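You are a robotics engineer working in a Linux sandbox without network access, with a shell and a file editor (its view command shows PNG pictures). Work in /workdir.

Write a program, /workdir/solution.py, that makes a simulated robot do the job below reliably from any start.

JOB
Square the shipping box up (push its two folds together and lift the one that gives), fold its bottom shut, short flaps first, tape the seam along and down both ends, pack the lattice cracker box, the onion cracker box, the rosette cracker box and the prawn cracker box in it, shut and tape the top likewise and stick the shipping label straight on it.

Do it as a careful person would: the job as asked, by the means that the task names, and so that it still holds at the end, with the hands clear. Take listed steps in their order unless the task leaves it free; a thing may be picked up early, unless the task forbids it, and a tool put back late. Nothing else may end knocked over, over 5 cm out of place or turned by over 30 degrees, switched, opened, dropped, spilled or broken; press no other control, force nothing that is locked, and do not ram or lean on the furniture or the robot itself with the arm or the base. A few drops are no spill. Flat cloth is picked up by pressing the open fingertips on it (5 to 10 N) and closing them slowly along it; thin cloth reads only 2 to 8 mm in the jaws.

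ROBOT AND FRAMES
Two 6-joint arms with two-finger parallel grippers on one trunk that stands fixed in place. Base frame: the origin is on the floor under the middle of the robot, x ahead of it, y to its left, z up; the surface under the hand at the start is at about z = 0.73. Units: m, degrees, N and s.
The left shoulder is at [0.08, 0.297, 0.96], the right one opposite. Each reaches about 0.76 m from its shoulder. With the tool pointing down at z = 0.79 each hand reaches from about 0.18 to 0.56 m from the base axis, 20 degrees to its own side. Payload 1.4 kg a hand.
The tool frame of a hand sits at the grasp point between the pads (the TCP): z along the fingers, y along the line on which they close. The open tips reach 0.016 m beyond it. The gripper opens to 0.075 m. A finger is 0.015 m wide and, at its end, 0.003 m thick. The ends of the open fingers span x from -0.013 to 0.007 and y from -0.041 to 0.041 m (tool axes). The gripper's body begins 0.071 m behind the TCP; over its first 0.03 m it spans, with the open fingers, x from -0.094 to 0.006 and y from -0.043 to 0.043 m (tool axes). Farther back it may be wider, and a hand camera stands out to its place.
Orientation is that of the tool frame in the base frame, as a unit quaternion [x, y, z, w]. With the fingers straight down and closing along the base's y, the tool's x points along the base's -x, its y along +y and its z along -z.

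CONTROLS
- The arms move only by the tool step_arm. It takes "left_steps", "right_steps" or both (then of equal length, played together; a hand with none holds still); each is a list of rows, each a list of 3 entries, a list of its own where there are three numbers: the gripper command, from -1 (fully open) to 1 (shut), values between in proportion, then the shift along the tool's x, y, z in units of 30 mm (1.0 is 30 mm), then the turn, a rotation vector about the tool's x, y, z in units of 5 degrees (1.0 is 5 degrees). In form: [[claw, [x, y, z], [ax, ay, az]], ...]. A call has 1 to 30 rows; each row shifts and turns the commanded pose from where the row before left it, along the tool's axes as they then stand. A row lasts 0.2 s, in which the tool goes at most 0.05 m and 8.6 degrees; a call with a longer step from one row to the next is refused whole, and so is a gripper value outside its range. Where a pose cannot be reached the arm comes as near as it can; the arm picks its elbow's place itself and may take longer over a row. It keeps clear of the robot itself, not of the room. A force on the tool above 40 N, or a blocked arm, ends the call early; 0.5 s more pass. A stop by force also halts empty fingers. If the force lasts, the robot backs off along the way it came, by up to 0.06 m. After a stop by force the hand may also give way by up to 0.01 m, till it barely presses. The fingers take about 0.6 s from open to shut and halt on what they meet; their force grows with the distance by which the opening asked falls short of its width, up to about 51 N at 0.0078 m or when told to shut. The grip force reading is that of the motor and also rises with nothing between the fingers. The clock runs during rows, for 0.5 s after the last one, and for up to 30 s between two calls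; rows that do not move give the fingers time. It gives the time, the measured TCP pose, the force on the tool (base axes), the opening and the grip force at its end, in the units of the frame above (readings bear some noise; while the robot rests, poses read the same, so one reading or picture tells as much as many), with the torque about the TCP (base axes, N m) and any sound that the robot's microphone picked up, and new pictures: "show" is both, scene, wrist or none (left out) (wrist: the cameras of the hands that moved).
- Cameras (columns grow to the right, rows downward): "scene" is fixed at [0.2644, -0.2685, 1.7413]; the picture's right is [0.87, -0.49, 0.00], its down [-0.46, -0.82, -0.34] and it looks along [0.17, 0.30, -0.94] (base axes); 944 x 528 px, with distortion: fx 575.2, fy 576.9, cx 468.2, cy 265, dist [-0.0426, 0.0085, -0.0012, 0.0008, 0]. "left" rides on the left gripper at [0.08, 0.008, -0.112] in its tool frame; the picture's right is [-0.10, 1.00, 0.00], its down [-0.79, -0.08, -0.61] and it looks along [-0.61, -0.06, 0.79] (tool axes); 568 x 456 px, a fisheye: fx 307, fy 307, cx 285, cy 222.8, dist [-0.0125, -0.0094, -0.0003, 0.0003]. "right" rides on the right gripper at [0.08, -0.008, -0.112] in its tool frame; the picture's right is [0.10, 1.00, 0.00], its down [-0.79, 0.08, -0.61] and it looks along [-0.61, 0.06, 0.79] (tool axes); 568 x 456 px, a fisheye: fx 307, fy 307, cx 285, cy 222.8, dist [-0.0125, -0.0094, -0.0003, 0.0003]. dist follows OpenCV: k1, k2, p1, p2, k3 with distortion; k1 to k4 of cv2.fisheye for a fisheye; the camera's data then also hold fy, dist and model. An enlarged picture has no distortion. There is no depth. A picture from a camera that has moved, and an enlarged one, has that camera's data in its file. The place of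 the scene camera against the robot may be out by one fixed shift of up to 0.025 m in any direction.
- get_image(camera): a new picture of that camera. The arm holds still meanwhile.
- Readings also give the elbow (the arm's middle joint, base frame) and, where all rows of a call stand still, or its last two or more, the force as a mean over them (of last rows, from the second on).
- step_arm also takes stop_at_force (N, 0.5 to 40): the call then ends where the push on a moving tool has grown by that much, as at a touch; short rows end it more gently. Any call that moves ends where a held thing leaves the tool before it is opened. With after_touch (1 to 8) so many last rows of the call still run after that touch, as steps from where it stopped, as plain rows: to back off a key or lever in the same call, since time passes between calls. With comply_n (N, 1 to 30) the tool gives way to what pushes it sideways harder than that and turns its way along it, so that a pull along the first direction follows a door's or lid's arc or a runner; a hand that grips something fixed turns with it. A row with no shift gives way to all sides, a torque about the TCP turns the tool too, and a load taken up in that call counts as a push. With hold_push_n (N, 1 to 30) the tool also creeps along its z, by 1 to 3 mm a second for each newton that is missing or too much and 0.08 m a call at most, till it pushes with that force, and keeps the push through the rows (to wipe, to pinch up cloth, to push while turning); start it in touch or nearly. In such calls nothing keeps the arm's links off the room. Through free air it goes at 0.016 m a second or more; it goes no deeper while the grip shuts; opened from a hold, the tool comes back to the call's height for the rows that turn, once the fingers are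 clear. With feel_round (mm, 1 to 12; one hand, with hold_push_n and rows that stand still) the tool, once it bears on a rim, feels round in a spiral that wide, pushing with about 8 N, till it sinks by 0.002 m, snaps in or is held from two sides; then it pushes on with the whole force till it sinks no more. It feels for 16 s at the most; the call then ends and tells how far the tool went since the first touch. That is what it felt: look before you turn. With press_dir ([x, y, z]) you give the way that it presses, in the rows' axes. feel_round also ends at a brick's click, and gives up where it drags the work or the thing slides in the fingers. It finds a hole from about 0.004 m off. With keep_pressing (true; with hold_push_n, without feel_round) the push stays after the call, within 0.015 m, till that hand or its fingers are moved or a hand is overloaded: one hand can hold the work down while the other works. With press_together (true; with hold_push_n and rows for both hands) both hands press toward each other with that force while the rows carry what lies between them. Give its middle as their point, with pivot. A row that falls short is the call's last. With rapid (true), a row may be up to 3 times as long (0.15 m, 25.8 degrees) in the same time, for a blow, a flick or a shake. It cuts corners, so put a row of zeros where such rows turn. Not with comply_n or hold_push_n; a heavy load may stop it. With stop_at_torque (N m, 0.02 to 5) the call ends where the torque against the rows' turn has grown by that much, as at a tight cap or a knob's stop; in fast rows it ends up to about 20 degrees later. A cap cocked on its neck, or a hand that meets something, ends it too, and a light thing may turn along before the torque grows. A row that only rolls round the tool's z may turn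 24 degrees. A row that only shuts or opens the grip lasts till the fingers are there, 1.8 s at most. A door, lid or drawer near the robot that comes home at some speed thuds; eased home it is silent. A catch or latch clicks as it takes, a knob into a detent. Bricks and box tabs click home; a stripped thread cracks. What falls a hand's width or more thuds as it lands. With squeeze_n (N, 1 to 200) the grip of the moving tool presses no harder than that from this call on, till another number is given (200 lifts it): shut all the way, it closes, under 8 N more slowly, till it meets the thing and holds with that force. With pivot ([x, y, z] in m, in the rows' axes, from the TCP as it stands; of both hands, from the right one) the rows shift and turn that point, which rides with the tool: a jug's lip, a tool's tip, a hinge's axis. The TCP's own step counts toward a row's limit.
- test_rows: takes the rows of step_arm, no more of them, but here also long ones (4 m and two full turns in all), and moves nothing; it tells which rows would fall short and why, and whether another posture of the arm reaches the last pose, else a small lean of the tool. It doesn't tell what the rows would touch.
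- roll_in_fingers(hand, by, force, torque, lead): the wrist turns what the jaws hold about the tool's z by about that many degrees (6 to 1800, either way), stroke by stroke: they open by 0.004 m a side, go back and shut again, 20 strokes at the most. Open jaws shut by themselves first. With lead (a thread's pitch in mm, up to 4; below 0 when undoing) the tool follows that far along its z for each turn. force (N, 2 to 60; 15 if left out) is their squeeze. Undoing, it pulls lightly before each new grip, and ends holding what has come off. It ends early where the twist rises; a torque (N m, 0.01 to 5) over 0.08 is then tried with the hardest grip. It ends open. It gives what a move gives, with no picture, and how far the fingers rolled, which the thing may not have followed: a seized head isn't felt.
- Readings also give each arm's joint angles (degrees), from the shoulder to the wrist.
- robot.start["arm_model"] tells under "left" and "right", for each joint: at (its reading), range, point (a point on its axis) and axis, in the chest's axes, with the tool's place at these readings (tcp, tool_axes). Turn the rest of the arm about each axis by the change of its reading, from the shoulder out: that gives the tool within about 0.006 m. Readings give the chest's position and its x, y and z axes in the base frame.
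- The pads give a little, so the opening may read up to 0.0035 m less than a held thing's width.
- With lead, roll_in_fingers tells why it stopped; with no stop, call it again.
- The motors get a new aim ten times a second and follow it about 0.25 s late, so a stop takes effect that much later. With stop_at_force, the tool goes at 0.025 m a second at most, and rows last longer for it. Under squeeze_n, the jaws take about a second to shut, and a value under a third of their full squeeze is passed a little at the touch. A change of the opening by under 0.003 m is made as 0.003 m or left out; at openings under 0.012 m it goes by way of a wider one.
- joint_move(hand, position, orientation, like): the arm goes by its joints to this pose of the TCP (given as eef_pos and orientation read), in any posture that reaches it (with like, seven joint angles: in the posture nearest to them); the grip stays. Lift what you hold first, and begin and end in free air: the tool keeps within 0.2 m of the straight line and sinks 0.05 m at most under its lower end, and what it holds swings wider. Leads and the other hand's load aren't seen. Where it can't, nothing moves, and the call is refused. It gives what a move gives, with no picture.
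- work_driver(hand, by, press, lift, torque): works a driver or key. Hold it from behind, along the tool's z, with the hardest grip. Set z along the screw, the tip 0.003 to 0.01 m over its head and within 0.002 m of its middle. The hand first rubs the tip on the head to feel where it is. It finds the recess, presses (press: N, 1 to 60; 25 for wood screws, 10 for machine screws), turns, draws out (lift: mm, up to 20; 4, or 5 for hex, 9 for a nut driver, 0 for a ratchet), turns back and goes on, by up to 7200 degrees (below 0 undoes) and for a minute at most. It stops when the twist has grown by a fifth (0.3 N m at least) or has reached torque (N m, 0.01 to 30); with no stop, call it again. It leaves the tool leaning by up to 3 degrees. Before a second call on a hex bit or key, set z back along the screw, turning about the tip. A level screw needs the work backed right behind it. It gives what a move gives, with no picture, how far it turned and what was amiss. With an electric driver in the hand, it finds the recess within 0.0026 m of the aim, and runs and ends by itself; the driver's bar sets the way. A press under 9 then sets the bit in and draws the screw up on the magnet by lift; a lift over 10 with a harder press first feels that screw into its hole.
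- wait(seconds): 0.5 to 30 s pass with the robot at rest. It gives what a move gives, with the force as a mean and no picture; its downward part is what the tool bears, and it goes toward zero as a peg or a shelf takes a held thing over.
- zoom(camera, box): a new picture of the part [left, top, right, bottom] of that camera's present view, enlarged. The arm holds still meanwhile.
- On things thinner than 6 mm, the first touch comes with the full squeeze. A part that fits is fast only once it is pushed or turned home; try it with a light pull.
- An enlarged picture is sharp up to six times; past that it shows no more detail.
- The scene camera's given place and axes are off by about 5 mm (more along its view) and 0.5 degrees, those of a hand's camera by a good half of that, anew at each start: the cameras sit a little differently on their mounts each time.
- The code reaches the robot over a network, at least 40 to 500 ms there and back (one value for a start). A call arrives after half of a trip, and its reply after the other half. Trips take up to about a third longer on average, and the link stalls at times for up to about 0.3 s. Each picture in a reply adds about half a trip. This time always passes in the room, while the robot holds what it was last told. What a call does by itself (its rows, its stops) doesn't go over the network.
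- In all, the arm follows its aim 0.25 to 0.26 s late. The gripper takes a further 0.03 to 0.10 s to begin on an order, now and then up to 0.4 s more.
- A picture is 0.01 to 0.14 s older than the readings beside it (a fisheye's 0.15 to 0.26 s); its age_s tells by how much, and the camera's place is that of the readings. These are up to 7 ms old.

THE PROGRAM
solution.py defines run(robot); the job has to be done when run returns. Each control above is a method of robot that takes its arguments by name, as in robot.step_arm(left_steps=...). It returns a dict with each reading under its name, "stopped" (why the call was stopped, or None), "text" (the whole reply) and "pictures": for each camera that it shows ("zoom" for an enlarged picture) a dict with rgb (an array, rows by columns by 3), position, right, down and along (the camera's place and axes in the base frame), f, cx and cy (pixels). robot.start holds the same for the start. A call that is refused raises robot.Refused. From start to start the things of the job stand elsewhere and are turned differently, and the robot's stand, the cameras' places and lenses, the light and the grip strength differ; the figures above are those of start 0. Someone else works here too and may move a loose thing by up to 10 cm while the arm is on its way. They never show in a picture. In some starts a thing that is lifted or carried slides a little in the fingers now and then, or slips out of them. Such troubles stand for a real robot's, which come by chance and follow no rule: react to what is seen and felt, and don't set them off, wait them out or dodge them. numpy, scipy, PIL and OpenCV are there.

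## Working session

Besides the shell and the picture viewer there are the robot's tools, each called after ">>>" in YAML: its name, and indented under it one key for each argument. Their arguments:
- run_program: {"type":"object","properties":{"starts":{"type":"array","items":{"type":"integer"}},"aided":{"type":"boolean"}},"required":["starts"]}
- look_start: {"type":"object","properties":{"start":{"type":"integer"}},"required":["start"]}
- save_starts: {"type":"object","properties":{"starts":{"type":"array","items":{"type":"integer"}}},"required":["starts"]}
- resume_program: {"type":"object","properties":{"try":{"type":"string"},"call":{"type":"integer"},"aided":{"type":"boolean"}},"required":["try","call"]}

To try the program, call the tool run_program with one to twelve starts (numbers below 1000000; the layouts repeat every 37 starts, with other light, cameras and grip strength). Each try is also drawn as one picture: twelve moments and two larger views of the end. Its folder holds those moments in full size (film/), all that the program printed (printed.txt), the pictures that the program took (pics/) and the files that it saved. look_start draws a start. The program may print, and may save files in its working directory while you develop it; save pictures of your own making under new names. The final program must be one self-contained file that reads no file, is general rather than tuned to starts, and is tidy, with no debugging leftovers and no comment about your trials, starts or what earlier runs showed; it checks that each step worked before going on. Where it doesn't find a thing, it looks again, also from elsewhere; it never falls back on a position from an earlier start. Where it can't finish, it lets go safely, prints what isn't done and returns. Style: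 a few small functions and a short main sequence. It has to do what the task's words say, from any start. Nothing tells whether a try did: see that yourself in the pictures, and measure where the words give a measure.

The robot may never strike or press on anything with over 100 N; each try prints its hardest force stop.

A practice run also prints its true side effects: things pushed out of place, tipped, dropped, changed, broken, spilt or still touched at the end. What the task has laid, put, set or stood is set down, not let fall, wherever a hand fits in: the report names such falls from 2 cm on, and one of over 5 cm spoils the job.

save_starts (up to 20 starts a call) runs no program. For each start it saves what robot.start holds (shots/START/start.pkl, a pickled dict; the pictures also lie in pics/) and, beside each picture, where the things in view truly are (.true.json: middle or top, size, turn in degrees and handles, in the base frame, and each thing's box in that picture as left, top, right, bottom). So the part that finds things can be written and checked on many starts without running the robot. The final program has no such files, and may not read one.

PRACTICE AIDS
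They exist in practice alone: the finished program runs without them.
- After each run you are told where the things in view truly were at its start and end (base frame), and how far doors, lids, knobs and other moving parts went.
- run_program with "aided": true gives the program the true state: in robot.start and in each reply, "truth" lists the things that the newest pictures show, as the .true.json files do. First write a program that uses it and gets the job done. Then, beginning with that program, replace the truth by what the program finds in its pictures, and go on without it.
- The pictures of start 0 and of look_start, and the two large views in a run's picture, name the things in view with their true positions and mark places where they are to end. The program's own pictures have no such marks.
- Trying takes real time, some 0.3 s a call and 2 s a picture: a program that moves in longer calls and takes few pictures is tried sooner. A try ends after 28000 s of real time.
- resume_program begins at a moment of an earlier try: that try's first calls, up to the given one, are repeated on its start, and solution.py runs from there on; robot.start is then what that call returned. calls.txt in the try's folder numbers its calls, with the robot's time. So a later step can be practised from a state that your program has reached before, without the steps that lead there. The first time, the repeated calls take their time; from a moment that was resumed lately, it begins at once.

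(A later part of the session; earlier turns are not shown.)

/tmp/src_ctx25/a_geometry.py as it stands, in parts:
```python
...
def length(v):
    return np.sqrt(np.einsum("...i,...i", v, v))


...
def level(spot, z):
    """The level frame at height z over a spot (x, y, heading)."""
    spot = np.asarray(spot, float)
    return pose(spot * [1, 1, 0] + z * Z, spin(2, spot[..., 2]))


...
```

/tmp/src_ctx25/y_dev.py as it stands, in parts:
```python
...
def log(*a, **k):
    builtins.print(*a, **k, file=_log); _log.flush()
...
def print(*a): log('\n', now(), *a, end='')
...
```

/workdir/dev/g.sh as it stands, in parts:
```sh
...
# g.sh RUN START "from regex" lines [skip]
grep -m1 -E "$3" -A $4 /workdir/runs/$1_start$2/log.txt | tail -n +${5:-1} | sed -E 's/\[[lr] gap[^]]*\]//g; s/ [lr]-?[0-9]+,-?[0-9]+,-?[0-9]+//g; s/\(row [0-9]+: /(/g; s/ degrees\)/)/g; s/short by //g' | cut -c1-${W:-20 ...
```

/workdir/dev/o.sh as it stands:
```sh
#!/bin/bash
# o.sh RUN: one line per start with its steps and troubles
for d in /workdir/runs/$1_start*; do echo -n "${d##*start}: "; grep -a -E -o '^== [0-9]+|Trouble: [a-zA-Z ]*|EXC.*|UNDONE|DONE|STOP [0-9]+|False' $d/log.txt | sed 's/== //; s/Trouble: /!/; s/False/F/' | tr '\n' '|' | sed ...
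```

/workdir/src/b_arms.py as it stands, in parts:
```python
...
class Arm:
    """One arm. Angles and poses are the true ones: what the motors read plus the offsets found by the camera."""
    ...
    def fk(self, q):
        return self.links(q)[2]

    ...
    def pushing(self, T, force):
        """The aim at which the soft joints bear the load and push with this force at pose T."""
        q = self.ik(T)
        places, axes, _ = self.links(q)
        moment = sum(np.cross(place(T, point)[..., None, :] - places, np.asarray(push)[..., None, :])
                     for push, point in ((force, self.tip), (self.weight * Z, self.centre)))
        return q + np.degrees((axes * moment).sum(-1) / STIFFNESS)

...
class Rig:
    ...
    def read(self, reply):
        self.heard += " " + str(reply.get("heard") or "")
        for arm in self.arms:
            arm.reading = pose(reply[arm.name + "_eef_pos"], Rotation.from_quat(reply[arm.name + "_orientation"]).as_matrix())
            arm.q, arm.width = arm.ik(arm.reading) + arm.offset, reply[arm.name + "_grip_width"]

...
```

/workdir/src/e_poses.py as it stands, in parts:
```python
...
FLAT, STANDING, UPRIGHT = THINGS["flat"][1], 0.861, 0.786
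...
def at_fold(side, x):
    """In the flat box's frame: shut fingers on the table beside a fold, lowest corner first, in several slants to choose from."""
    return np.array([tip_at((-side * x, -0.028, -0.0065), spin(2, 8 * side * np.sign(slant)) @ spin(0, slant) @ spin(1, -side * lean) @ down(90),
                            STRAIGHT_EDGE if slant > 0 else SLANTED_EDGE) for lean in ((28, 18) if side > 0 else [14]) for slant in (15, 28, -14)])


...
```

>>> run_program:
  starts: [154,179,171,184,191,216]
  aided: true

```text
start 154: the program ran to its end; ended at 1197 s after 767 calls; force stops 0; side effects: order carton back bottom is still touched; picture: runs/145_start154/film.png
truly, at the start (base frame, m): lattice cracker box middle [0.333, 0.018, 0.749], turned -116.0 degrees; shipping box inside top [0.32, -0.213, 0.813], turned -164.0 degrees; onion cracker box middle [0.468, 0.074, 0.749], turned -124.0 degrees; rosette cracker box middle [0.457, -0.051, 0.749], turned -135.0 degrees; prawn cracker box middle [0.656, -0.026, 0.749], turned 165.0 degrees; shipping label middle [0.562, -0.119, 0.805], turned -130.0 degrees; shipping box left wall middle [0.361, -0.247, 0.738], turned to 2.0 degrees (shut 90.0, open 0.0); shipping box left bottom flap middle [0.338, -0.163, 0.738], turned to 0.0 degrees (shut 90.0, open 0.0); shipping box front bottom flap middle [0.308, -0.168, 0.732], turned to 0.0 degrees (shut 90.0, open 0.0); shipping box left top flap middle [0.385, -0.332, 0.738], turned to 0.0 degrees (shut 90.0, open 0.0); shipping box front top flap middle [0.357, -0.344, 0.732], turned to 0.0 degrees (shut 90.0, open 0.0); shipping box back wall middle [0.178, -0.299, 0.741], turned to 178.0 degrees (shut 90.0, open 0.0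); shipping box back bottom flap middle [0.154, -0.211, 0.741], turned to 0.0 degrees (shut 90.0, open 0.0); shipping box back top flap middle [0.203, -0.387, 0.741], turned to 0.0 degrees (shut 90.0, open 0.0); shipping box right bottom flap middle [0.126, -0.223, 0.735], turned to -0.0 degrees (shut 90.0, open 0.0); label feeder middle [0.582, -0.136, 0.767], turned -130.0 degrees
truly, at the end (base frame, m): shipping box middle [0.306, -0.051, 0.862], turned -96.0 degrees; lattice cracker box middle [0.559, 0.196, 0.749], turned -35.0 degrees; shipping box inside top [0.387, -0.059, 0.907], turned -96.0 degrees; onion cracker box middle [0.603, 0.088, 0.749], turned -31.0 degrees; rosette cracker box middle [0.473, 0.173, 0.749], turned -154.0 degrees; prawn cracker box middle [0.656, -0.025, 0.749], turned 165.0 degrees; shipping label middle [0.585, -0.1, 0.805], turned -137.0 degrees; shipping box left bottom flap middle [0.392, 0.008, 0.909], turned to 90.0 degrees (shut 90.0, open 0.0); shipping box left wall middle [0.398, 0.049, 0.862], turned to 87.6 degrees (shut 90.0, open 0.0); shipping box back bottom flap middle [0.434, -0.071, 0.935], turned to 56.5 degrees (shut 90.0, open 0.0); shipping box back wall middle [0.468, -0.074, 0.862], turned to 92.4 degrees (shut 90.0, open 0.0); shipping box front bottom flap middle [0.304, -0.051, 0.953], turned to -1.4 degrees (shut 90.0, open 0.0); shipping box right bottom flap middle [0.381, -0.134, 0.908], turned to 91.3 degrees (shut 90.0, open 0.0); shipping box left top flap middle [0.398, 0.047, 0.774], turned to 1.3 degrees (shut 90.0, open 0.0); shipping box right wall middle [0.376, -0.174, 0.862], turned to 87.6 degrees (shut 90.0, open 0.0); shipping box back top flap middle [0.467, -0.074, 0.771], turned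 to 1.2 degrees (shut 90.0, open 0.0)
truly, parts that move: shipping box left wall turns from 90 (shut) to 0 (open) degrees: 2 at the start, 2 to 107.4 on the way, 87.6 at the end; shipping box left bottom flap turns from 90 (shut) to 0 (open) degrees: 0 at the start, -1.6 to 163.6 on the way, 90 at the end; shipping box front bottom flap turns from 90 (shut) to 0 (open) degrees: 0 at the start, -4.2 to 2.9 on the way, -1.4 at the end; shipping box left top flap turns from 90 (shut) to 0 (open) degrees: 0 at the start, -1.2 to 3.5 on the way, 1.3 at the end; shipping box front top flap turns from 90 (shut) to 0 (open) degrees: 0 at the start, -3.2 to 2.6 on the way, -0.6 at the end; shipping box back wall turns from 90 (shut) to 0 (open) degrees: 178 at the start, 72.6 to 178 on the way, 92.4 at the end; shipping box back bottom flap turns from 90 (shut) to 0 (open) degrees: 0 at the start, -10 to 56.5 on the way, 56.5 at the end; shipping box back top flap turns from 90 (shut) to 0 (open) degrees: 0 at the start, -0.1 to 1.7 on the way, 1.2 at the end

start 179: the program ran to its end; ended at 1509 s after 707 calls; force stops 0; side effects: order carton back bottom is still touched; picture: runs/145_start179/film.png
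truly, at the start (base frame, m): shipping box middle [0.318, -0.192, 0.732], turned -131.0 degrees; lattice cracker box middle [0.444, 0.08, 0.749], turned -140.0 degrees; shipping box inside top [0.285, -0.162, 0.813], turned -131.0 degrees; onion cracker box middle [0.452, 0.215, 0.749], turned 143.0 degrees; rosette cracker box middle [0.418, -0.026, 0.749], turned -40.0 degrees; prawn cracker box middle [0.615, 0.13, 0.749], turned 49.0 degrees; shipping label middle [0.554, -0.097, 0.805], turned -130.0 degrees; shipping box left wall middle [0.338, -0.169, 0.738], turned to 2.0 degrees (shut 90.0, open 0.0); shipping box left bottom flap middle [0.272, -0.112, 0.738], turned to 0.0 degrees (shut 90.0, open 0.0); shipping box front bottom flap middle [0.249, -0.132, 0.732], turned to 0.0 degrees (shut 90.0, open 0.0); shipping box left top flap middle [0.404, -0.226, 0.738], turned to 0.0 degrees (shut 90.0, open 0.0); shipping box front top flap middle [0.387, -0.251, 0.732], turned to 0.0 degrees (shut 90.0, open 0.0); shipping box back wall middle [0.214, -0.313, 0.741], turned to 178.0 degrees (shut 90.0, open 0.0); shipping box back bottom flap middle [0.145, -0.253, 0.741], turned to 0.0 degrees (shut 90.0, open 0.0); shipping box back top flap middle [0.283, -0.372, 0.741], turned to 0.0 degrees (shut 90.0, open 0.0); label feeder middle [0.574, -0.113, 0.767], turned -130.0 degrees
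truly, at the end (base frame, m): shipping box middle [0.275, -0.061, 0.862], turned -87.0 degrees; lattice cracker box middle [0.524, 0.275, 0.749], turned 151.0 degrees; shipping box inside top [0.356, -0.056, 0.908], turned -87.0 degrees; onion cracker box middle [0.529, 0.171, 0.749], turned 151.0 degrees; rosette cracker box middle [0.432, 0.173, 0.749], turned 0.0 degrees; prawn cracker box middle [0.615, 0.13, 0.749], turned 49.0 degrees; shipping label middle [0.574, -0.08, 0.805], turned -135.0 degrees; shipping box left bottom flap middle [0.351, 0.012, 0.912], turned to 86.4 degrees (shut 90.0, open 0.0); shipping box left wall middle [0.351, 0.052, 0.863], turned to 87.6 degrees (shut 90.0, open 0.0); shipping box back bottom flap middle [0.403, -0.06, 0.936], turned to 58.5 degrees (shut 90.0, open 0.0); shipping box back wall middle [0.439, -0.058, 0.865], turned to 92.4 degrees (shut 90.0, open 0.0); shipping box front bottom flap middle [0.273, -0.061, 0.953], turned to -1.0 degrees (shut 90.0, open 0.0); shipping box right bottom flap middle [0.362, -0.13, 0.911], turned to 90.1 degrees (shut 90.0, open 0.0); shipping box left top flap middle [0.352, 0.052, 0.775], turned to -0.7 degrees (shut 90.0, open 0.0); shipping box right wall middle [0.364, -0.171, 0.864], turned to 87.6 degrees (shut 90.0, open 0.0); shipping box back top flap middle [0.44, -0.059, 0.773], turned to 0.6 degrees (shut 90.0, open 0.0)
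truly, parts that move: shipping box left wall turns from 90 (shut) to 0 (open) degrees: 2 at the start, 2 to 106.9 on the way, 87.6 at the end; shipping box left bottom flap turns from 90 (shut) to 0 (open) degrees: 0 at the start, -1.1 to 158.3 on the way, 86.4 at the end; shipping box front bottom flap turns from 90 (shut) to 0 (open) degrees: 0 at the start, -7.8 to 2.2 on the way, -1 at the end; shipping box left top flap turns from 90 (shut) to 0 (open) degrees: 0 at the start, -0.8 to 2.8 on the way, -0.7 at the end; shipping box front top flap turns from 90 (shut) to 0 (open) degrees: 0 at the start, -0.3 to 2 on the way, 1.2 at the end; shipping box back wall turns from 90 (shut) to 0 (open) degrees: 178 at the start, 73.1 to 178 on the way, 92.4 at the end; shipping box back bottom flap turns from 90 (shut) to 0 (open) degrees: 0 at the start, -4.8 to 58.5 on the way, 58.5 at the end; shipping box back top flap turns from 90 (shut) to 0 (open) degrees: 0 at the start, -0.6 to 0.6 on the way, 0.6 at the end

start 171: the program ran to its end; ended at 367 s after 237 calls; force stops 0; side effects: order carton back bottom is still touched; picture: runs/145_start171/film.png
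truly, at the start (base frame, m): lattice cracker box middle [0.407, 0.047, 0.749], turned -123.0 degrees; shipping box inside top [0.33, -0.172, 0.813], turned -135.0 degrees; onion cracker box middle [0.547, 0.154, 0.749], turned -124.0 degrees; rosette cracker box middle [0.486, -0.069, 0.749], turned -123.0 degrees; prawn cracker box middle [0.629, 0.055, 0.749], turned 145.0 degrees; shipping label middle [0.627, -0.115, 0.805], turned -135.0 degrees; shipping box left wall middle [0.383, -0.182, 0.738], turned to 2.0 degrees (shut 90.0, open 0.0); shipping box back wall middle [0.249, -0.317, 0.741], turned to 178.0 degrees (shut 90.0, open 0.0); shipping box front bottom flap middle [0.297, -0.139, 0.732], turned to 0.0 degrees (shut 90.0, open 0.0); shipping box left bottom flap middle [0.321, -0.121, 0.738], turned to 0.0 degrees (shut 90.0, open 0.0); shipping box front top flap middle [0.427, -0.268, 0.732], turned to 0.0 degrees (shut 90.0, open 0.0); shipping box left top flap middle [0.445, -0.244, 0.738], turned to 0.0 degrees (shut 90.0, open 0.0); shipping box back bottom flap middle [0.184, -0.252, 0.741], turned to 0.0 degrees (shut 90.0, open 0.0); shipping box back top flap middle [0.313, -0.381, 0.741], turned to 0.0 degrees (shut 90.0, open 0.0); label feeder middle [0.646, -0.134, 0.767], turned -135.0 degrees; red tape gun middle [0.095, -0.497, 0.759], turned -35.0 degrees
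truly, at the end (base frame, m): shipping box middle [0.285, -0.117, 0.861], turned -106.0 degrees; lattice cracker box middle [0.407, 0.073, 0.749], turned -124.0 degrees; shipping box inside top [0.363, -0.139, 0.908], turned -106.0 degrees; onion cracker box middle [0.547, 0.154, 0.749], turned -124.0 degrees; rosette cracker box middle [0.507, 0.06, 0.749], turned -129.0 degrees; prawn cracker box middle [0.629, 0.055, 0.749], turned 145.0 degrees; shipping label middle [0.627, -0.115, 0.805], turned -135.0 degrees; shipping box left bottom flap middle [0.381, -0.072, 0.912], turned to 87.0 degrees (shut 90.0, open 0.0); shipping box left wall middle [0.394, -0.034, 0.863], turned to 88.5 degrees (shut 90.0, open 0.0); shipping box back bottom flap middle [0.407, -0.155, 0.937], turned to 57.1 degrees (shut 90.0, open 0.0); shipping box back wall middle [0.442, -0.165, 0.866], turned to 91.5 degrees (shut 90.0, open 0.0); shipping box front bottom flap middle [0.283, -0.116, 0.953], turned to -0.9 degrees (shut 90.0, open 0.0); shipping box right bottom flap middle [0.344, -0.209, 0.911], turned to 89.6 degrees (shut 90.0, open 0.0); shipping box left top flap middle [0.396, -0.035, 0.776], turned to 1.2 degrees (shut 90.0, open 0.0); shipping box right wall middle [0.333, -0.249, 0.864], turned to 88.5 degrees (shut 90.0, open 0.0); shipping box back top flap middle [0.443, -0.166, 0.774], turned to 1.3 degrees (shut 90.0, open 0.0)
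truly, parts that move: shipping box left wall turns from 90 (shut) to 0 (open) degrees: 2 at the start, 2 to 109.1 on the way, 88.5 at the end; shipping box back wall turns from 90 (shut) to 0 (open) degrees: 178 at the start, 70.9 to 178 on the way, 91.5 at the end; shipping box front bottom flap turns from 90 (shut) to 0 (open) degrees: 0 at the start, -7.1 to 0.3 on the way, -0.9 at the end; shipping box left bottom flap turns from 90 (shut) to 0 (open) degrees: 0 at the start, 0 to 165 on the way, 87 at the end; shipping box front top flap turns from 90 (shut) to 0 (open) degrees: 0 at the start, -1.1 to 2.5 on the way, -0.6 at the end; shipping box left top flap turns from 90 (shut) to 0 (open) degrees: 0 at the start, -0.9 to 1.5 on the way, 1.2 at the end; shipping box back bottom flap turns from 90 (shut) to 0 (open) degrees: 0 at the start, -5.7 to 57.1 on the way, 57.1 at the end; shipping box back top flap turns from 90 (shut) to 0 (open) degrees: 0 at the start, -0.7 to 1.5 on the way, 1.3 at the end

start 184: the program ran to its end; ended at 473 s after 292 calls; force stops 0; side effects: order carton back bottom is still touched; picture: runs/145_start184/film.png
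truly, at the start (base frame, m): shipping box middle [0.35, -0.179, 0.732], turned -148.0 degrees; lattice cracker box middle [0.422, 0.118, 0.749], turned 161.0 degrees; shipping box inside top [0.326, -0.142, 0.813], turned -148.0 degrees; onion cracker box middle [0.655, 0.15, 0.749], turned -143.0 degrees; rosette cracker box middle [0.457, -0.016, 0.749], turned 134.0 degrees; prawn cracker box middle [0.589, 0.04, 0.749], turned 177.0 degrees; shipping label middle [0.68, -0.017, 0.805], turned -132.0 degrees; shipping box left wall middle [0.375, -0.163, 0.738], turned to 2.0 degrees (shut 90.0, open 0.0); shipping box left top flap middle [0.422, -0.237, 0.738], turned to 0.0 degrees (shut 90.0, open 0.0); shipping box front top flap middle [0.399, -0.256, 0.732], turned to 0.0 degrees (shut 90.0, open 0.0); shipping box left bottom flap middle [0.328, -0.089, 0.738], turned to 0.0 degrees (shut 90.0, open 0.0); shipping box front bottom flap middle [0.301, -0.102, 0.732], turned to 0.0 degrees (shut 90.0, open 0.0); shipping box back wall middle [0.215, -0.265, 0.741], turned to 178.0 degrees (shut 90.0, open 0.0); shipping box back top flap middle [0.264, -0.342, 0.741], turned to 0.0 degrees (shut 90.0, open 0.0); shipping box back bottom flap middle [0.166, -0.188, 0.741], turned to 0.0 degrees (shut 90.0, open 0.0); leaflet middle [0.548, -0.359, 0.863], turned -146.0 degrees
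truly, at the end (base frame, m): shipping box middle [0.257, -0.007, 0.861], turned -109.0 degrees; lattice cracker box middle [0.616, 0.248, 0.749], turned 148.0 degrees; shipping box inside top [0.333, -0.033, 0.908], turned -109.0 degrees; onion cracker box middle [0.655, 0.15, 0.749], turned -143.0 degrees; rosette cracker box middle [0.552, 0.215, 0.749], turned 159.0 degrees; prawn cracker box middle [0.541, 0.137, 0.749], turned -133.0 degrees; shipping label middle [0.68, -0.017, 0.805], turned -132.0 degrees; shipping box left bottom flap middle [0.353, 0.032, 0.908], turned to 93.7 degrees (shut 90.0, open 0.0); shipping box left wall middle [0.369, 0.07, 0.864], turned to 87.6 degrees (shut 90.0, open 0.0); shipping box back bottom flap middle [0.377, -0.055, 0.941], turned to 51.2 degrees (shut 90.0, open 0.0); shipping box back wall middle [0.409, -0.065, 0.866], turned to 92.4 degrees (shut 90.0, open 0.0); shipping box front bottom flap middle [0.253, -0.006, 0.953], turned to -1.0 degrees (shut 90.0, open 0.0); shipping box right bottom flap middle [0.31, -0.104, 0.908], turned to 92.9 degrees (shut 90.0, open 0.0); shipping box left top flap middle [0.372, 0.069, 0.776], turned to -0.7 degrees (shut 90.0, open 0.0); shipping box right wall middle [0.297, -0.142, 0.864], turned to 87.6 degrees (shut 90.0, open 0.0); shipping box back top flap middle [0.411, -0.066, 0.775], turned to 1.2 degrees (shut 90.0, open 0.0)
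truly, parts that move: shipping box left wall turns from 90 (shut) to 0 (open) degrees: 2 at the start, 2 to 107.5 on the way, 87.6 at the end; shipping box left top flap turns from 90 (shut) to 0 (open) degrees: 0 at the start, -0.8 to 1.8 on the way, -0.7 at the end; shipping box front top flap turns from 90 (shut) to 0 (open) degrees: 0 at the start, 0 to 1.2 on the way, 0.8 at the end; shipping box left bottom flap turns from 90 (shut) to 0 (open) degrees: 0 at the start, 0 to 163.4 on the way, 93.7 at the end; shipping box front bottom flap turns from 90 (shut) to 0 (open) degrees: 0 at the start, -7.2 to 1.6 on the way, -1 at the end; shipping box back wall turns from 90 (shut) to 0 (open) degrees: 178 at the start, 72.5 to 178 on the way, 92.4 at the end; shipping box back top flap turns from 90 (shut) to 0 (open) degrees: 0 at the start, -0.4 to 2 on the way, 1.2 at the end; shipping box back bottom flap turns from 90 (shut) to 0 (open) degrees: 0 at the start, -6.3 to 51.2 on the way, 51.2 at the end

start 191: the program ran to its end; ended at 736 s after 498 calls; force stops 3, the hardest at 45 N; side effects: order carton back bottom is still touched; picture: runs/145_start191/film.png
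truly, at the start (base frame, m): lattice cracker box middle [0.333, 0.018, 0.749], turned -116.0 degrees; shipping box inside top [0.32, -0.213, 0.813], turned -164.0 degrees; onion cracker box middle [0.468, 0.074, 0.749], turned -124.0 degrees; rosette cracker box middle [0.457, -0.051, 0.749], turned -135.0 degrees; prawn cracker box middle [0.656, -0.026, 0.749], turned 165.0 degrees; shipping label middle [0.562, -0.119, 0.805], turned -130.0 degrees; shipping box left wall middle [0.361, -0.247, 0.738], turned to 2.0 degrees (shut 90.0, open 0.0); shipping box left bottom flap middle [0.338, -0.163, 0.738], turned to 0.0 degrees (shut 90.0, open 0.0); shipping box front bottom flap middle [0.308, -0.168, 0.732], turned to 0.0 degrees (shut 90.0, open 0.0); shipping box left top flap middle [0.385, -0.332, 0.738], turned to 0.0 degrees (shut 90.0, open 0.0); shipping box back wall middle [0.178, -0.299, 0.741], turned to 178.0 degrees (shut 90.0, open 0.0); shipping box front top flap middle [0.357, -0.343, 0.732], turned to 0.0 degrees (shut 90.0, open 0.0); shipping box back bottom flap middle [0.154, -0.211, 0.741], turned to 0.0 degrees (shut 90.0, open 0.0); shipping box back top flap middle [0.203, -0.387, 0.741], turned to 0.0 degrees (shut 90.0, open 0.0); shipping box right bottom flap middle [0.126, -0.223, 0.735], turned to -0.0 degrees (shut 90.0, open 0.0); label feeder middle [0.582, -0.136, 0.767], turned -130.0 degrees
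truly, at the end (base frame, m): shipping box middle [0.299, -0.034, 0.863], turned -94.0 degrees; lattice cracker box middle [0.551, 0.192, 0.749], turned -30.0 degrees; shipping box inside top [0.38, -0.039, 0.908], turned -94.0 degrees; onion cracker box middle [0.577, 0.091, 0.749], turned -31.0 degrees; rosette cracker box middle [0.433, 0.16, 0.749], turned -166.0 degrees; prawn cracker box middle [0.656, -0.026, 0.749], turned 165.0 degrees; shipping label middle [0.575, -0.111, 0.805], turned -136.0 degrees; shipping box left bottom flap middle [0.384, 0.029, 0.91], turned to 88.8 degrees (shut 90.0, open 0.0); shipping box left wall middle [0.388, 0.068, 0.862], turned to 87.6 degrees (shut 90.0, open 0.0); shipping box back bottom flap middle [0.428, -0.049, 0.937], turned to 56.3 degrees (shut 90.0, open 0.0); shipping box back wall middle [0.462, -0.052, 0.864], turned to 92.4 degrees (shut 90.0, open 0.0); shipping box front bottom flap middle [0.298, -0.033, 0.954], turned to -1.0 degrees (shut 90.0, open 0.0); shipping box right bottom flap middle [0.377, -0.114, 0.91], turned to 90.3 degrees (shut 90.0, open 0.0); shipping box left top flap middle [0.389, 0.067, 0.775], turned to 1.0 degrees (shut 90.0, open 0.0); shipping box right wall middle [0.373, -0.155, 0.864], turned to 87.6 degrees (shut 90.0, open 0.0); shipping box back top flap middle [0.462, -0.053, 0.772], turned to 0.9 degrees (shut 90.0, open 0.0)
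truly, parts that move: shipping box left wall turns from 90 (shut) to 0 (open) degrees: 2 at the start, 2 to 110.5 on the way, 87.6 at the end; shipping box left bottom flap turns from 90 (shut) to 0 (open) degrees: 0 at the start, 0 to 165.6 on the way, 88.8 at the end; shipping box front bottom flap turns from 90 (shut) to 0 (open) degrees: 0 at the start, -4 to 1.1 on the way, -1 at the end; shipping box left top flap turns from 90 (shut) to 0 (open) degrees: 0 at the start, -1.1 to 1.2 on the way, 1 at the end; shipping box back wall turns from 90 (shut) to 0 (open) degrees: 178 at the start, 69.5 to 178 on the way, 92.4 at the end; shipping box front top flap turns from 90 (shut) to 0 (open) degrees: 0 at the start, -1.9 to 2.4 on the way, -0 at the end; shipping box back bottom flap turns from 90 (shut) to 0 (open) degrees: 0 at the start, -6 to 56.3 on the way, 56.3 at the end; shipping box back top flap turns from 90 (shut) to 0 (open) degrees: 0 at the start, -0.3 to 0.9 on the way, 0.9 at the end

start 216: the program ran to its end; ended at 1135 s after 739 calls; force stops 0; side effects: order carton back bottom is still touched; picture: runs/145_start216/film.png
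truly, at the start (base frame, m): shipping box middle [0.318, -0.192, 0.732], turned -131.0 degrees; lattice cracker box middle [0.444, 0.08, 0.749], turned -140.0 degrees; shipping box inside top [0.285, -0.162, 0.813], turned -131.0 degrees; onion cracker box middle [0.452, 0.215, 0.749], turned 143.0 degrees; rosette cracker box middle [0.418, -0.026, 0.749], turned -40.0 degrees; prawn cracker box middle [0.615, 0.13, 0.749], turned 49.0 degrees; shipping label middle [0.554, -0.097, 0.805], turned -130.0 degrees; shipping box left wall middle [0.338, -0.169, 0.738], turned to 2.0 degrees (shut 90.0, open 0.0); shipping box left top flap middle [0.404, -0.226, 0.738], turned to 0.0 degrees (shut 90.0, open 0.0); shipping box front top flap middle [0.387, -0.251, 0.732], turned to 0.0 degrees (shut 90.0, open 0.0); shipping box left bottom flap middle [0.272, -0.112, 0.738], turned to 0.0 degrees (shut 90.0, open 0.0); shipping box front bottom flap middle [0.249, -0.132, 0.732], turned to 0.0 degrees (shut 90.0, open 0.0); shipping box back wall middle [0.214, -0.313, 0.741], turned to 178.0 degrees (shut 90.0, open 0.0); label feeder middle [0.574, -0.113, 0.767], turned -130.0 degrees; shipping box back top flap middle [0.283, -0.372, 0.741], turned to 0.0 degrees (shut 90.0, open 0.0); shipping box back bottom flap middle [0.145, -0.253, 0.741], turned to 0.0 degrees (shut 90.0, open 0.0)
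truly, at the end (base frame, m): shipping box middle [0.276, -0.055, 0.861], turned -84.0 degrees; lattice cracker box middle [0.533, 0.275, 0.749], turned 151.0 degrees; shipping box inside top [0.357, -0.046, 0.906], turned -84.0 degrees; onion cracker box middle [0.452, 0.215, 0.749], turned 143.0 degrees; rosette cracker box middle [0.629, 0.045, 0.749], turned -1.0 degrees; prawn cracker box middle [0.615, 0.13, 0.749], turned 49.0 degrees; shipping label middle [0.582, -0.072, 0.805], turned -136.0 degrees; shipping box left bottom flap middle [0.348, 0.021, 0.91], turned to 86.9 degrees (shut 90.0, open 0.0); shipping box left wall middle [0.345, 0.062, 0.861], turned to 87.6 degrees (shut 90.0, open 0.0); shipping box back bottom flap middle [0.404, -0.048, 0.932], turned to 60.9 degrees (shut 90.0, open 0.0); shipping box back wall middle [0.439, -0.044, 0.861], turned to 92.4 degrees (shut 90.0, open 0.0); shipping box front bottom flap middle [0.275, -0.055, 0.953], turned to -1.0 degrees (shut 90.0, open 0.0); shipping box right bottom flap middle [0.367, -0.12, 0.909], turned to 89.1 degrees (shut 90.0, open 0.0); shipping box left top flap middle [0.345, 0.062, 0.774], turned to -0.7 degrees (shut 90.0, open 0.0); shipping box right wall middle [0.37, -0.161, 0.861], turned to 87.6 degrees (shut 90.0, open 0.0); shipping box back top flap middle [0.439, -0.044, 0.77], turned to 0.8 degrees (shut 90.0, open 0.0)
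truly, parts that move: shipping box left wall turns from 90 (shut) to 0 (open) degrees: 2 at the start, 2 to 111.7 on the way, 87.6 at the end; shipping box left top flap turns from 90 (shut) to 0 (open) degrees: 0 at the start, -0.8 to 2.1 on the way, -0.7 at the end; shipping box front top flap turns from 90 (shut) to 0 (open) degrees: 0 at the start, -1.4 to 1.3 on the way, 1.1 at the end; shipping box left bottom flap turns from 90 (shut) to 0 (open) degrees: 0 at the start, -4.2 to 148.9 on the way, 86.9 at the end; shipping box front bottom flap turns from 90 (shut) to 0 (open) degrees: 0 at the start, -9.9 to 5.6 on the way, -1 at the end; shipping box back wall turns from 90 (shut) to 0 (open) degrees: 178 at the start, 68.3 to 178 on the way, 92.4 at the end; shipping box back top flap turns from 90 (shut) to 0 (open) degrees: 0 at the start, -0.5 to 2.7 on the way, 0.8 at the end; shipping box back bottom flap turns from 90 (shut) to 0 (open) degrees: 0 at the start, -3.9 to 63 on the way, 60.9 at the end
```

```bash
cd /workdir; dev/o.sh 145; for s in 154 216; do grep -E "^== |prise|slide" runs/145_start$s/log.txt | sed -E 's/\[[lr] gap[^]]*\]//g; s/\(row [0-9]+: /(/g; s/arm would meet robot.s body; short by//g; s/\[[-0-9,]*\]//g' | awk '{printf "%s %s %s %s|", $1,$2,$3,$4; if ($2=="prise") printf "\n"}' | sed 's/ slide//g' | cut -c1-420; echo; done
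```

```text
154: 0|1|!the flat box would not open unfold|51|101|2|3|4|

171: 0|F|F|1|2|3|4|

179: 0|F|F|F|1|!the flat box would not open unfold|51|101|2|3|4|

184: 0|1|2|3|4|

191: 0|1|2|3|STOP 379|STOP 401|STOP 423|!a short flap would not stay down fold|53|103|4|

216: 0|1|!the flat box would not open unfold|51|101|2|3|!the box is not where it should be fold|53|103|4|

== 0 make_room #55|== 1 unfold #113|#118 (0.258,-0.275,-164) mv1|#125 (0.360,-0.292,-134) mv5|#128 (0.375,-0.296,-125) mv16|#131 (0.374,-0.295,-124) mv8|#134 (0.365,-0.297,-122) mv2|#139 (0.351,-0.298,-125) mv10|#144 (0.351,-0.297,-125) mv1|#152 (0.365,-0.304,-129) mv9|#156 (0.366,-0.305,-129) mv5|#160 (0.378,-0.300,-125) mv10|#164 (0.379,-0.301,-125) mv1|#169 (0.379,-0.300,-125) mv1|#177 (0.378,-0.301,-125) mv19|#18
#201 prise (0.351,-0.260,-135) mv36|
#206 (0.351,-0.258,-135) mv2|#214 (0.354,-0.279,-131) mv6|#218 (0.357,-0.285,-129) mv5|#222 (0.357,-0.285,-127) mv3|#226 (0.357,-0.284,-127) mv1|#231 prise (0.358,-0.282,-127) mv2|
#243 prise (0.355,-0.253,-134) mv29|
#249 (0.354,-0.253,-134) mv1|#257 (0.357,-0.280,-129) mv3|#261 (0.357,-0.279,-129) mv1|#266 prise (0.359,-0.278,-129) mv2|
#292 prise (0.362,-0.259,-132) mv20|
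#298 (0.360,-0.258,-132) mv2|#306 (0.362,-0.279,-131) mv2|#310 (0.361,-0.285,-128) mv5|#314 (0.359,-0.285,-124) mv3|#318 (0.359,-0.285,-124) mv1|#323 prise (0.360,-0.283,-124) mv2|
#351 prise (0.358,-0.257,-130) mv28|
#356 (0.356,-0.255,-131) mv4|#364 (0.360,-0.280,-130) mv0|#368 (0.360,-0.279,-130) mv1|#373 prise (0.361,-0.278,-130) mv2|
#397 prise (0.358,-0.278,-128) mv5|
== 51 recover #397|== 101 unfold #410|#415 (0.354,-0.277,-128) mv3|#423 (0.355,-0.281,-131) mv2|#427 (0.355,-0.282,-131) mv0|#432 (0.356,-0.281,-131) mv1|#440 (0.355,-0.300,-128) mv1|#444 (0.355,-0.306,-125) mv5|#448 (0.354,-0.307,-122) mv4|#452 (0.353,-0.307,-123) mv1|#457 (0.354,-0.307,-123) mv1|#465 (0.358,-0.303,-127) mv17|#469 (0.360,-0.289,-124) mv8|#473 (0.360,-0.289,-124) mv1|#478 prise (0.361,-0.286,-124) mv
#502 prise (0.360,-0.258,-130) mv30|
#507 (0.361,-0.260,-129) mv2|#515 (0.358,-0.277,-131) mv4|#519 (0.358,-0.283,-130) mv5|#523 (0.357,-0.285,-127) mv4|#527 (0.357,-0.284,-127) mv1|#532 prise (0.358,-0.283,-126) mv2|
#555 prise (0.365,-0.258,-130) mv27|
#560 (0.362,-0.257,-131) mv3|#568 (0.361,-0.277,-130) mv3|#572 (0.361,-0.283,-128) mv5|#576 (0.361,-0.282,-128) mv1|#581 prise (0.363,-0.281,-128) mv3|
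#611 prise (0.373,-0.245,-134) mv38|
#619 (0.374,-0.243,-134) mv2|#627 (0.360,-0.280,-128) mv0|#631 (0.361,-0.279,-128) mv1|#636 prise (0.362,-0.277,-128) mv3|
#652 prise (0.382,-0.257,-129) mv41|
== 2 stand_up #652|== 3 fold_short_flaps #674|== 4 fold_long_flaps #767|

== 0 make_room #55|== 1 unfold #123|#128 (0.256,-0.252,-131) mv1|#135 (0.359,-0.283,-129) mv12|#138 (0.365,-0.279,-130) mv7|#141 (0.365,-0.280,-130) mv6|#144 (0.363,-0.274,-130) mv3|#148 (0.362,-0.275,-130) mv1|#153 (0.360,-0.274,-131) mv2|#161 (0.360,-0.275,-130) mv11|#165 (0.356,-0.274,-127) mv2|#169 (0.357,-0.273,-127) mv1|#175 prise (0.356,-0.271,-128) mv2|
#191 prise (0.339,-0.274,-129) mv17|
#198 (0.339,-0.273,-129) mv1|#206 (0.339,-0.274,-129) mv0|#210 (0.339,-0.273,-129) mv1|#215 (0.339,-0.273,-129) mv0|#223 (0.339,-0.274,-129) mv1|#227 (0.339,-0.273,-129) mv0|#232 (0.339,-0.273,-129) mv0|#240 (0.339,-0.274,-129) mv1|#244 (0.339,-0.274,-130) mv0|#249 (0.339,-0.274,-130) mv0|#257 (0.339,-0.275,-129) mv1|#261 (0.339,-0.274,-130) mv1|#266 (0.340,-0.274,-130) mv0|#274 (0.339,-0.275,-129) mv1|#278 (0.339,-0
#345 prise (0.325,-0.251,-138) mv28|
#351 (0.325,-0.252,-137) mv1|#358 (0.353,-0.274,-130) mv8|#361 (0.354,-0.274,-130) mv5|#364 (0.353,-0.274,-129) mv5|#367 (0.344,-0.275,-125) mv5|#372 (0.345,-0.274,-124) mv2|#378 prise (0.345,-0.272,-124) mv2|
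#393 prise (0.333,-0.242,-134) mv33|
#398 (0.333,-0.242,-133) mv0|#405 (0.356,-0.265,-128) mv5|#409 (0.356,-0.265,-128) mv0|#415 prise (0.354,-0.262,-129) mv4|
#442 prise (0.345,-0.245,-135) mv20|
#449 (0.344,-0.244,-135) mv2|#457 (0.348,-0.269,-132) mv4|#461 (0.349,-0.272,-130) mv3|#465 (0.351,-0.272,-127) mv3|#469 (0.352,-0.272,-128) mv1|#475 prise (0.351,-0.270,-128) mv2|
#502 prise (0.352,-0.220,-138) mv50|
== 51 recover #502|== 101 unfold #515|#520 (0.350,-0.218,-138) mv2|#528 (0.352,-0.263,-127) mv5|#532 (0.352,-0.262,-127) mv1|#537 prise (0.353,-0.261,-127) mv2|
#548 prise (0.355,-0.225,-136) mv35|
#554 (0.355,-0.223,-136) mv3|#562 (0.354,-0.263,-129) mv5|#566 (0.355,-0.260,-129) mv3|#572 prise (0.354,-0.258,-129) mv2|
#586 prise (0.383,-0.240,-131) mv43|
== 2 stand_up #586|== 3 fold_short_flaps #609|== 53 recover #661|== 103 fold_short_flaps #673|== 4 fold_long_flaps #739|
```

```bash
cd /workdir; cat > /tmp/p5.py <<'E'
exec(open('/tmp/h2.py').read())
import re,glob
L,R=Arm('left',1),Arm('right',-1); rows=[]
for f in sorted(glob.glob('/workdir/runs/13[2-9]_*/log.txt')+glob.glob('/workdir/runs/145_*/log.txt')):
    ls=re.findall(r'#(\d+) prise \(([-0-9.]+),([-0-9.]+),([-0-9]+)\) mv(\d+) (\d+)\[\S+ (\S+)',open(f).read())
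    for a,b in zip(ls,ls[1:]):
        if '/' in b[6] and '/' not in a[6]:
            F=level([float(v) for v in a[1:4]],FLAT); T=F@at_fold(1,0.217)[0]; force=F[:3,:3]@(12*X-16*Z)
            d=length((L.fk(L.pushing(T,force))-T)[:3,3]); dx=(L.fk(L.pushing(T,F[:3,:3]@(12*X)))-T)[:3,3]@F[:3,0]
            rows.append((round(1000*d),round(1000*dx),int(b[5])>12,int(b[0])-int(a[0]),int(a[3]),f[14:-8]))
rows.sort()
A=np.array([r[:5] for r in rows],float)
for lo in range(40,130,8):
    m=(A[:,0]>=lo)&(A[:,0]<lo+8)
    if m.any(): print(lo,'n',m.sum(),'ok %.2f'%A[m,2].mean(),'calls %.0f'%A[m,3].mean(),'dx %.0f'%A[m,1].mean(),'hd %.0f'%A[m,4].mean())
for lo in range(-140,-60,10):
    m=(A[:,4]>=lo)&(A[:,4]<lo+10)
    if m.any(): print('hd',lo,'n',m.sum(),'ok %.2f'%A[m,2].mean(),'calls %.0f'%A[m,3].mean(),'d %.0f'%A[m,0].mean())
E
python3 /tmp/p5.py
```

```text
56 n 3 ok 1.00 calls 16 dx 56 hd -87
64 n 3 ok 1.00 calls 12 dx 59 hd -93
72 n 3 ok 1.00 calls 11 dx 67 hd -109
80 n 10 ok 0.50 calls 16 dx 78 hd -121
88 n 17 ok 0.59 calls 16 dx 76 hd -120
96 n 25 ok 0.16 calls 19 dx 74 hd -122
104 n 23 ok 0.35 calls 16 dx 75 hd -125
hd -140 n 6 ok 0.33 calls 16 d 88
hd -130 n 47 ok 0.28 calls 19 d 99
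hd -120 n 14 ok 0.29 calls 14 d 101
hd -110 n 7 ok 1.00 calls 14 d 88
hd -100 n 6 ok 1.00 calls 11 d 76
hd -90 n 4 ok 1.00 calls 15 d 61
```

```bash
cd /workdir; cat > /tmp/ex3.py <<'E'
MOST = 0
_prise = prise; COUNT = []
def prise(box, first):
    if len(COUNT) >= 2: raise SystemExit
    COUNT.append(1); return _prise(box, first)
E
grep -n "MOST" src/z_main.py src/y_dev.py | head -5; TRACE="push prise PTS" EXTRA=/tmp/ex3.py dev/b.sh 1 145 101; sed -i 's/raise SystemExit/raise Trouble("enough")/' solution.py /tmp/ex3.py
```

```text
src/z_main.py:10:        if n > LAST_STEP or sum(t >= 50 for t in SEEN) > MOST: raise Enough
src/y_dev.py:1:MOST = 4
145_start154 call 404; 145_start179 call 449; 145_start216 call 509; 
```

>>> resume_program:
  try: "145_start154"
  call: 404
  aided: true

```text
start 154: the program ran to its end; ended at 962 s after 203 calls; force stops 0; side effects: none; picture: runs/146_start154/film.png
truly, at the start (base frame, m): lattice cracker box middle [0.333, 0.018, 0.749], turned -116.0 degrees; shipping box inside top [0.32, -0.213, 0.813], turned -164.0 degrees; onion cracker box middle [0.468, 0.074, 0.749], turned -124.0 degrees; rosette cracker box middle [0.457, -0.051, 0.749], turned -135.0 degrees; prawn cracker box middle [0.656, -0.026, 0.749], turned 165.0 degrees; shipping label middle [0.562, -0.119, 0.805], turned -130.0 degrees; shipping box left wall middle [0.361, -0.247, 0.738], turned to 2.0 degrees (shut 90.0, open 0.0); shipping box left bottom flap middle [0.338, -0.163, 0.738], turned to 0.0 degrees (shut 90.0, open 0.0); shipping box front bottom flap middle [0.308, -0.168, 0.732], turned to 0.0 degrees (shut 90.0, open 0.0); shipping box left top flap middle [0.385, -0.332, 0.738], turned to 0.0 degrees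 (shut 90.0, open 0.0); shipping box front top flap middle [0.357, -0.344, 0.732], turned to 0.0 degrees (shut 90.0, open 0.0); shipping box back wall middle [0.178, -0.299, 0.741], turned to 178.0 degrees (shut 90.0, open 0.0); shipping box back bottom flap middle [0.154, -0.211, 0.741], turned to 0.0 degrees (shut 90.0, open 0.0); shipping box back top flap middle [0.203, -0.387, 0.741], turned to 0.0 degrees (shut 90.0, open 0.0); shipping box right bottom flap middle [0.126, -0.223, 0.735], turned to -0.0 degrees (shut 90.0, open 0.0); label feeder middle [0.582, -0.136, 0.767], turned -130.0 degrees
truly, at the end (base frame, m): shipping box middle [0.41, -0.224, 0.732], turned -130.0 degrees; lattice cracker box middle [0.559, 0.196, 0.749], turned -35.0 degrees; shipping box inside top [0.376, -0.196, 0.813], turned -130.0 degrees; onion cracker box middle [0.603, 0.088, 0.749], turned -31.0 degrees; rosette cracker box middle [0.475, 0.17, 0.749], turned -151.0 degrees; prawn cracker box middle [0.656, -0.026, 0.749], turned 165.0 degrees; shipping label middle [0.57, -0.113, 0.805], turned -134.0 degrees; shipping box back wall middle [0.308, -0.347, 0.741], turned to 178.0 degrees (shut 90.0, open 0.0); shipping box left bottom flap middle [0.362, -0.145, 0.738], turned to 0.4 degrees (shut 90.0, open 0.0); shipping box front bottom flap middle [0.34, -0.166, 0.732], turned to -0.0 degrees (shut 90.0, open 0.0); shipping box back bottom flap middle [0.238, -0.289, 0.742], turned to -0.4 degrees (shut 90.0, open 0.0); shipping box back top flap middle [0.378, -0.405, 0.741], turned to 0.1 degrees (shut 90.0, open 0.0); shipping box right bottom flap middle [0.221, -0.314, 0.735], turned to 0.7 degrees (shut 90.0, open 0.0); shipping box left wall middle [0.429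, -0.201, 0.738], turned to 2.0 degrees (shut 90.0, open 0.0); shipping box front top flap middle [0.48, -0.282, 0.732], turned to 0.0 degrees (shut 90.0, open 0.0); shipping box left top flap middle [0.497, -0.257, 0.739], turned to -0.9 degrees (shut 90.0, open 0.0)
truly, parts that move: shipping box left wall turns from 90 (shut) to 0 (open) degrees: 2 at the start, 2 to 22.9 on the way, 2 at the end; shipping box left bottom flap turns from 90 (shut) to 0 (open) degrees: 0 at the start, -1.9 to 0.4 on the way, 0.4 at the end; shipping box front bottom flap turns from 90 (shut) to 0 (open) degrees: 0 at the start, 0 to 3.3 on the way, -0 at the end; shipping box left top flap turns from 90 (shut) to 0 (open) degrees: 0 at the start, -1.2 to 3 on the way, -0.9 at the end; shipping box front top flap turns from 90 (shut) to 0 (open) degrees: 0 at the start, -0.9 to 0.3 on the way, 0 at the end; shipping box back wall turns from 90 (shut) to 0 (open) degrees: 178 at the start, 157.1 to 178 on the way, 178 at the end; shipping box back bottom flap turns from 90 (shut) to 0 (open) degrees: 0 at the start, -0.8 to 8.3 on the way, -0.4 at the end; shipping box back top flap turns from 90 (shut) to 0 (open) degrees: 0 at the start, 0 to 0.1 on the way, 0.1 at the end
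```

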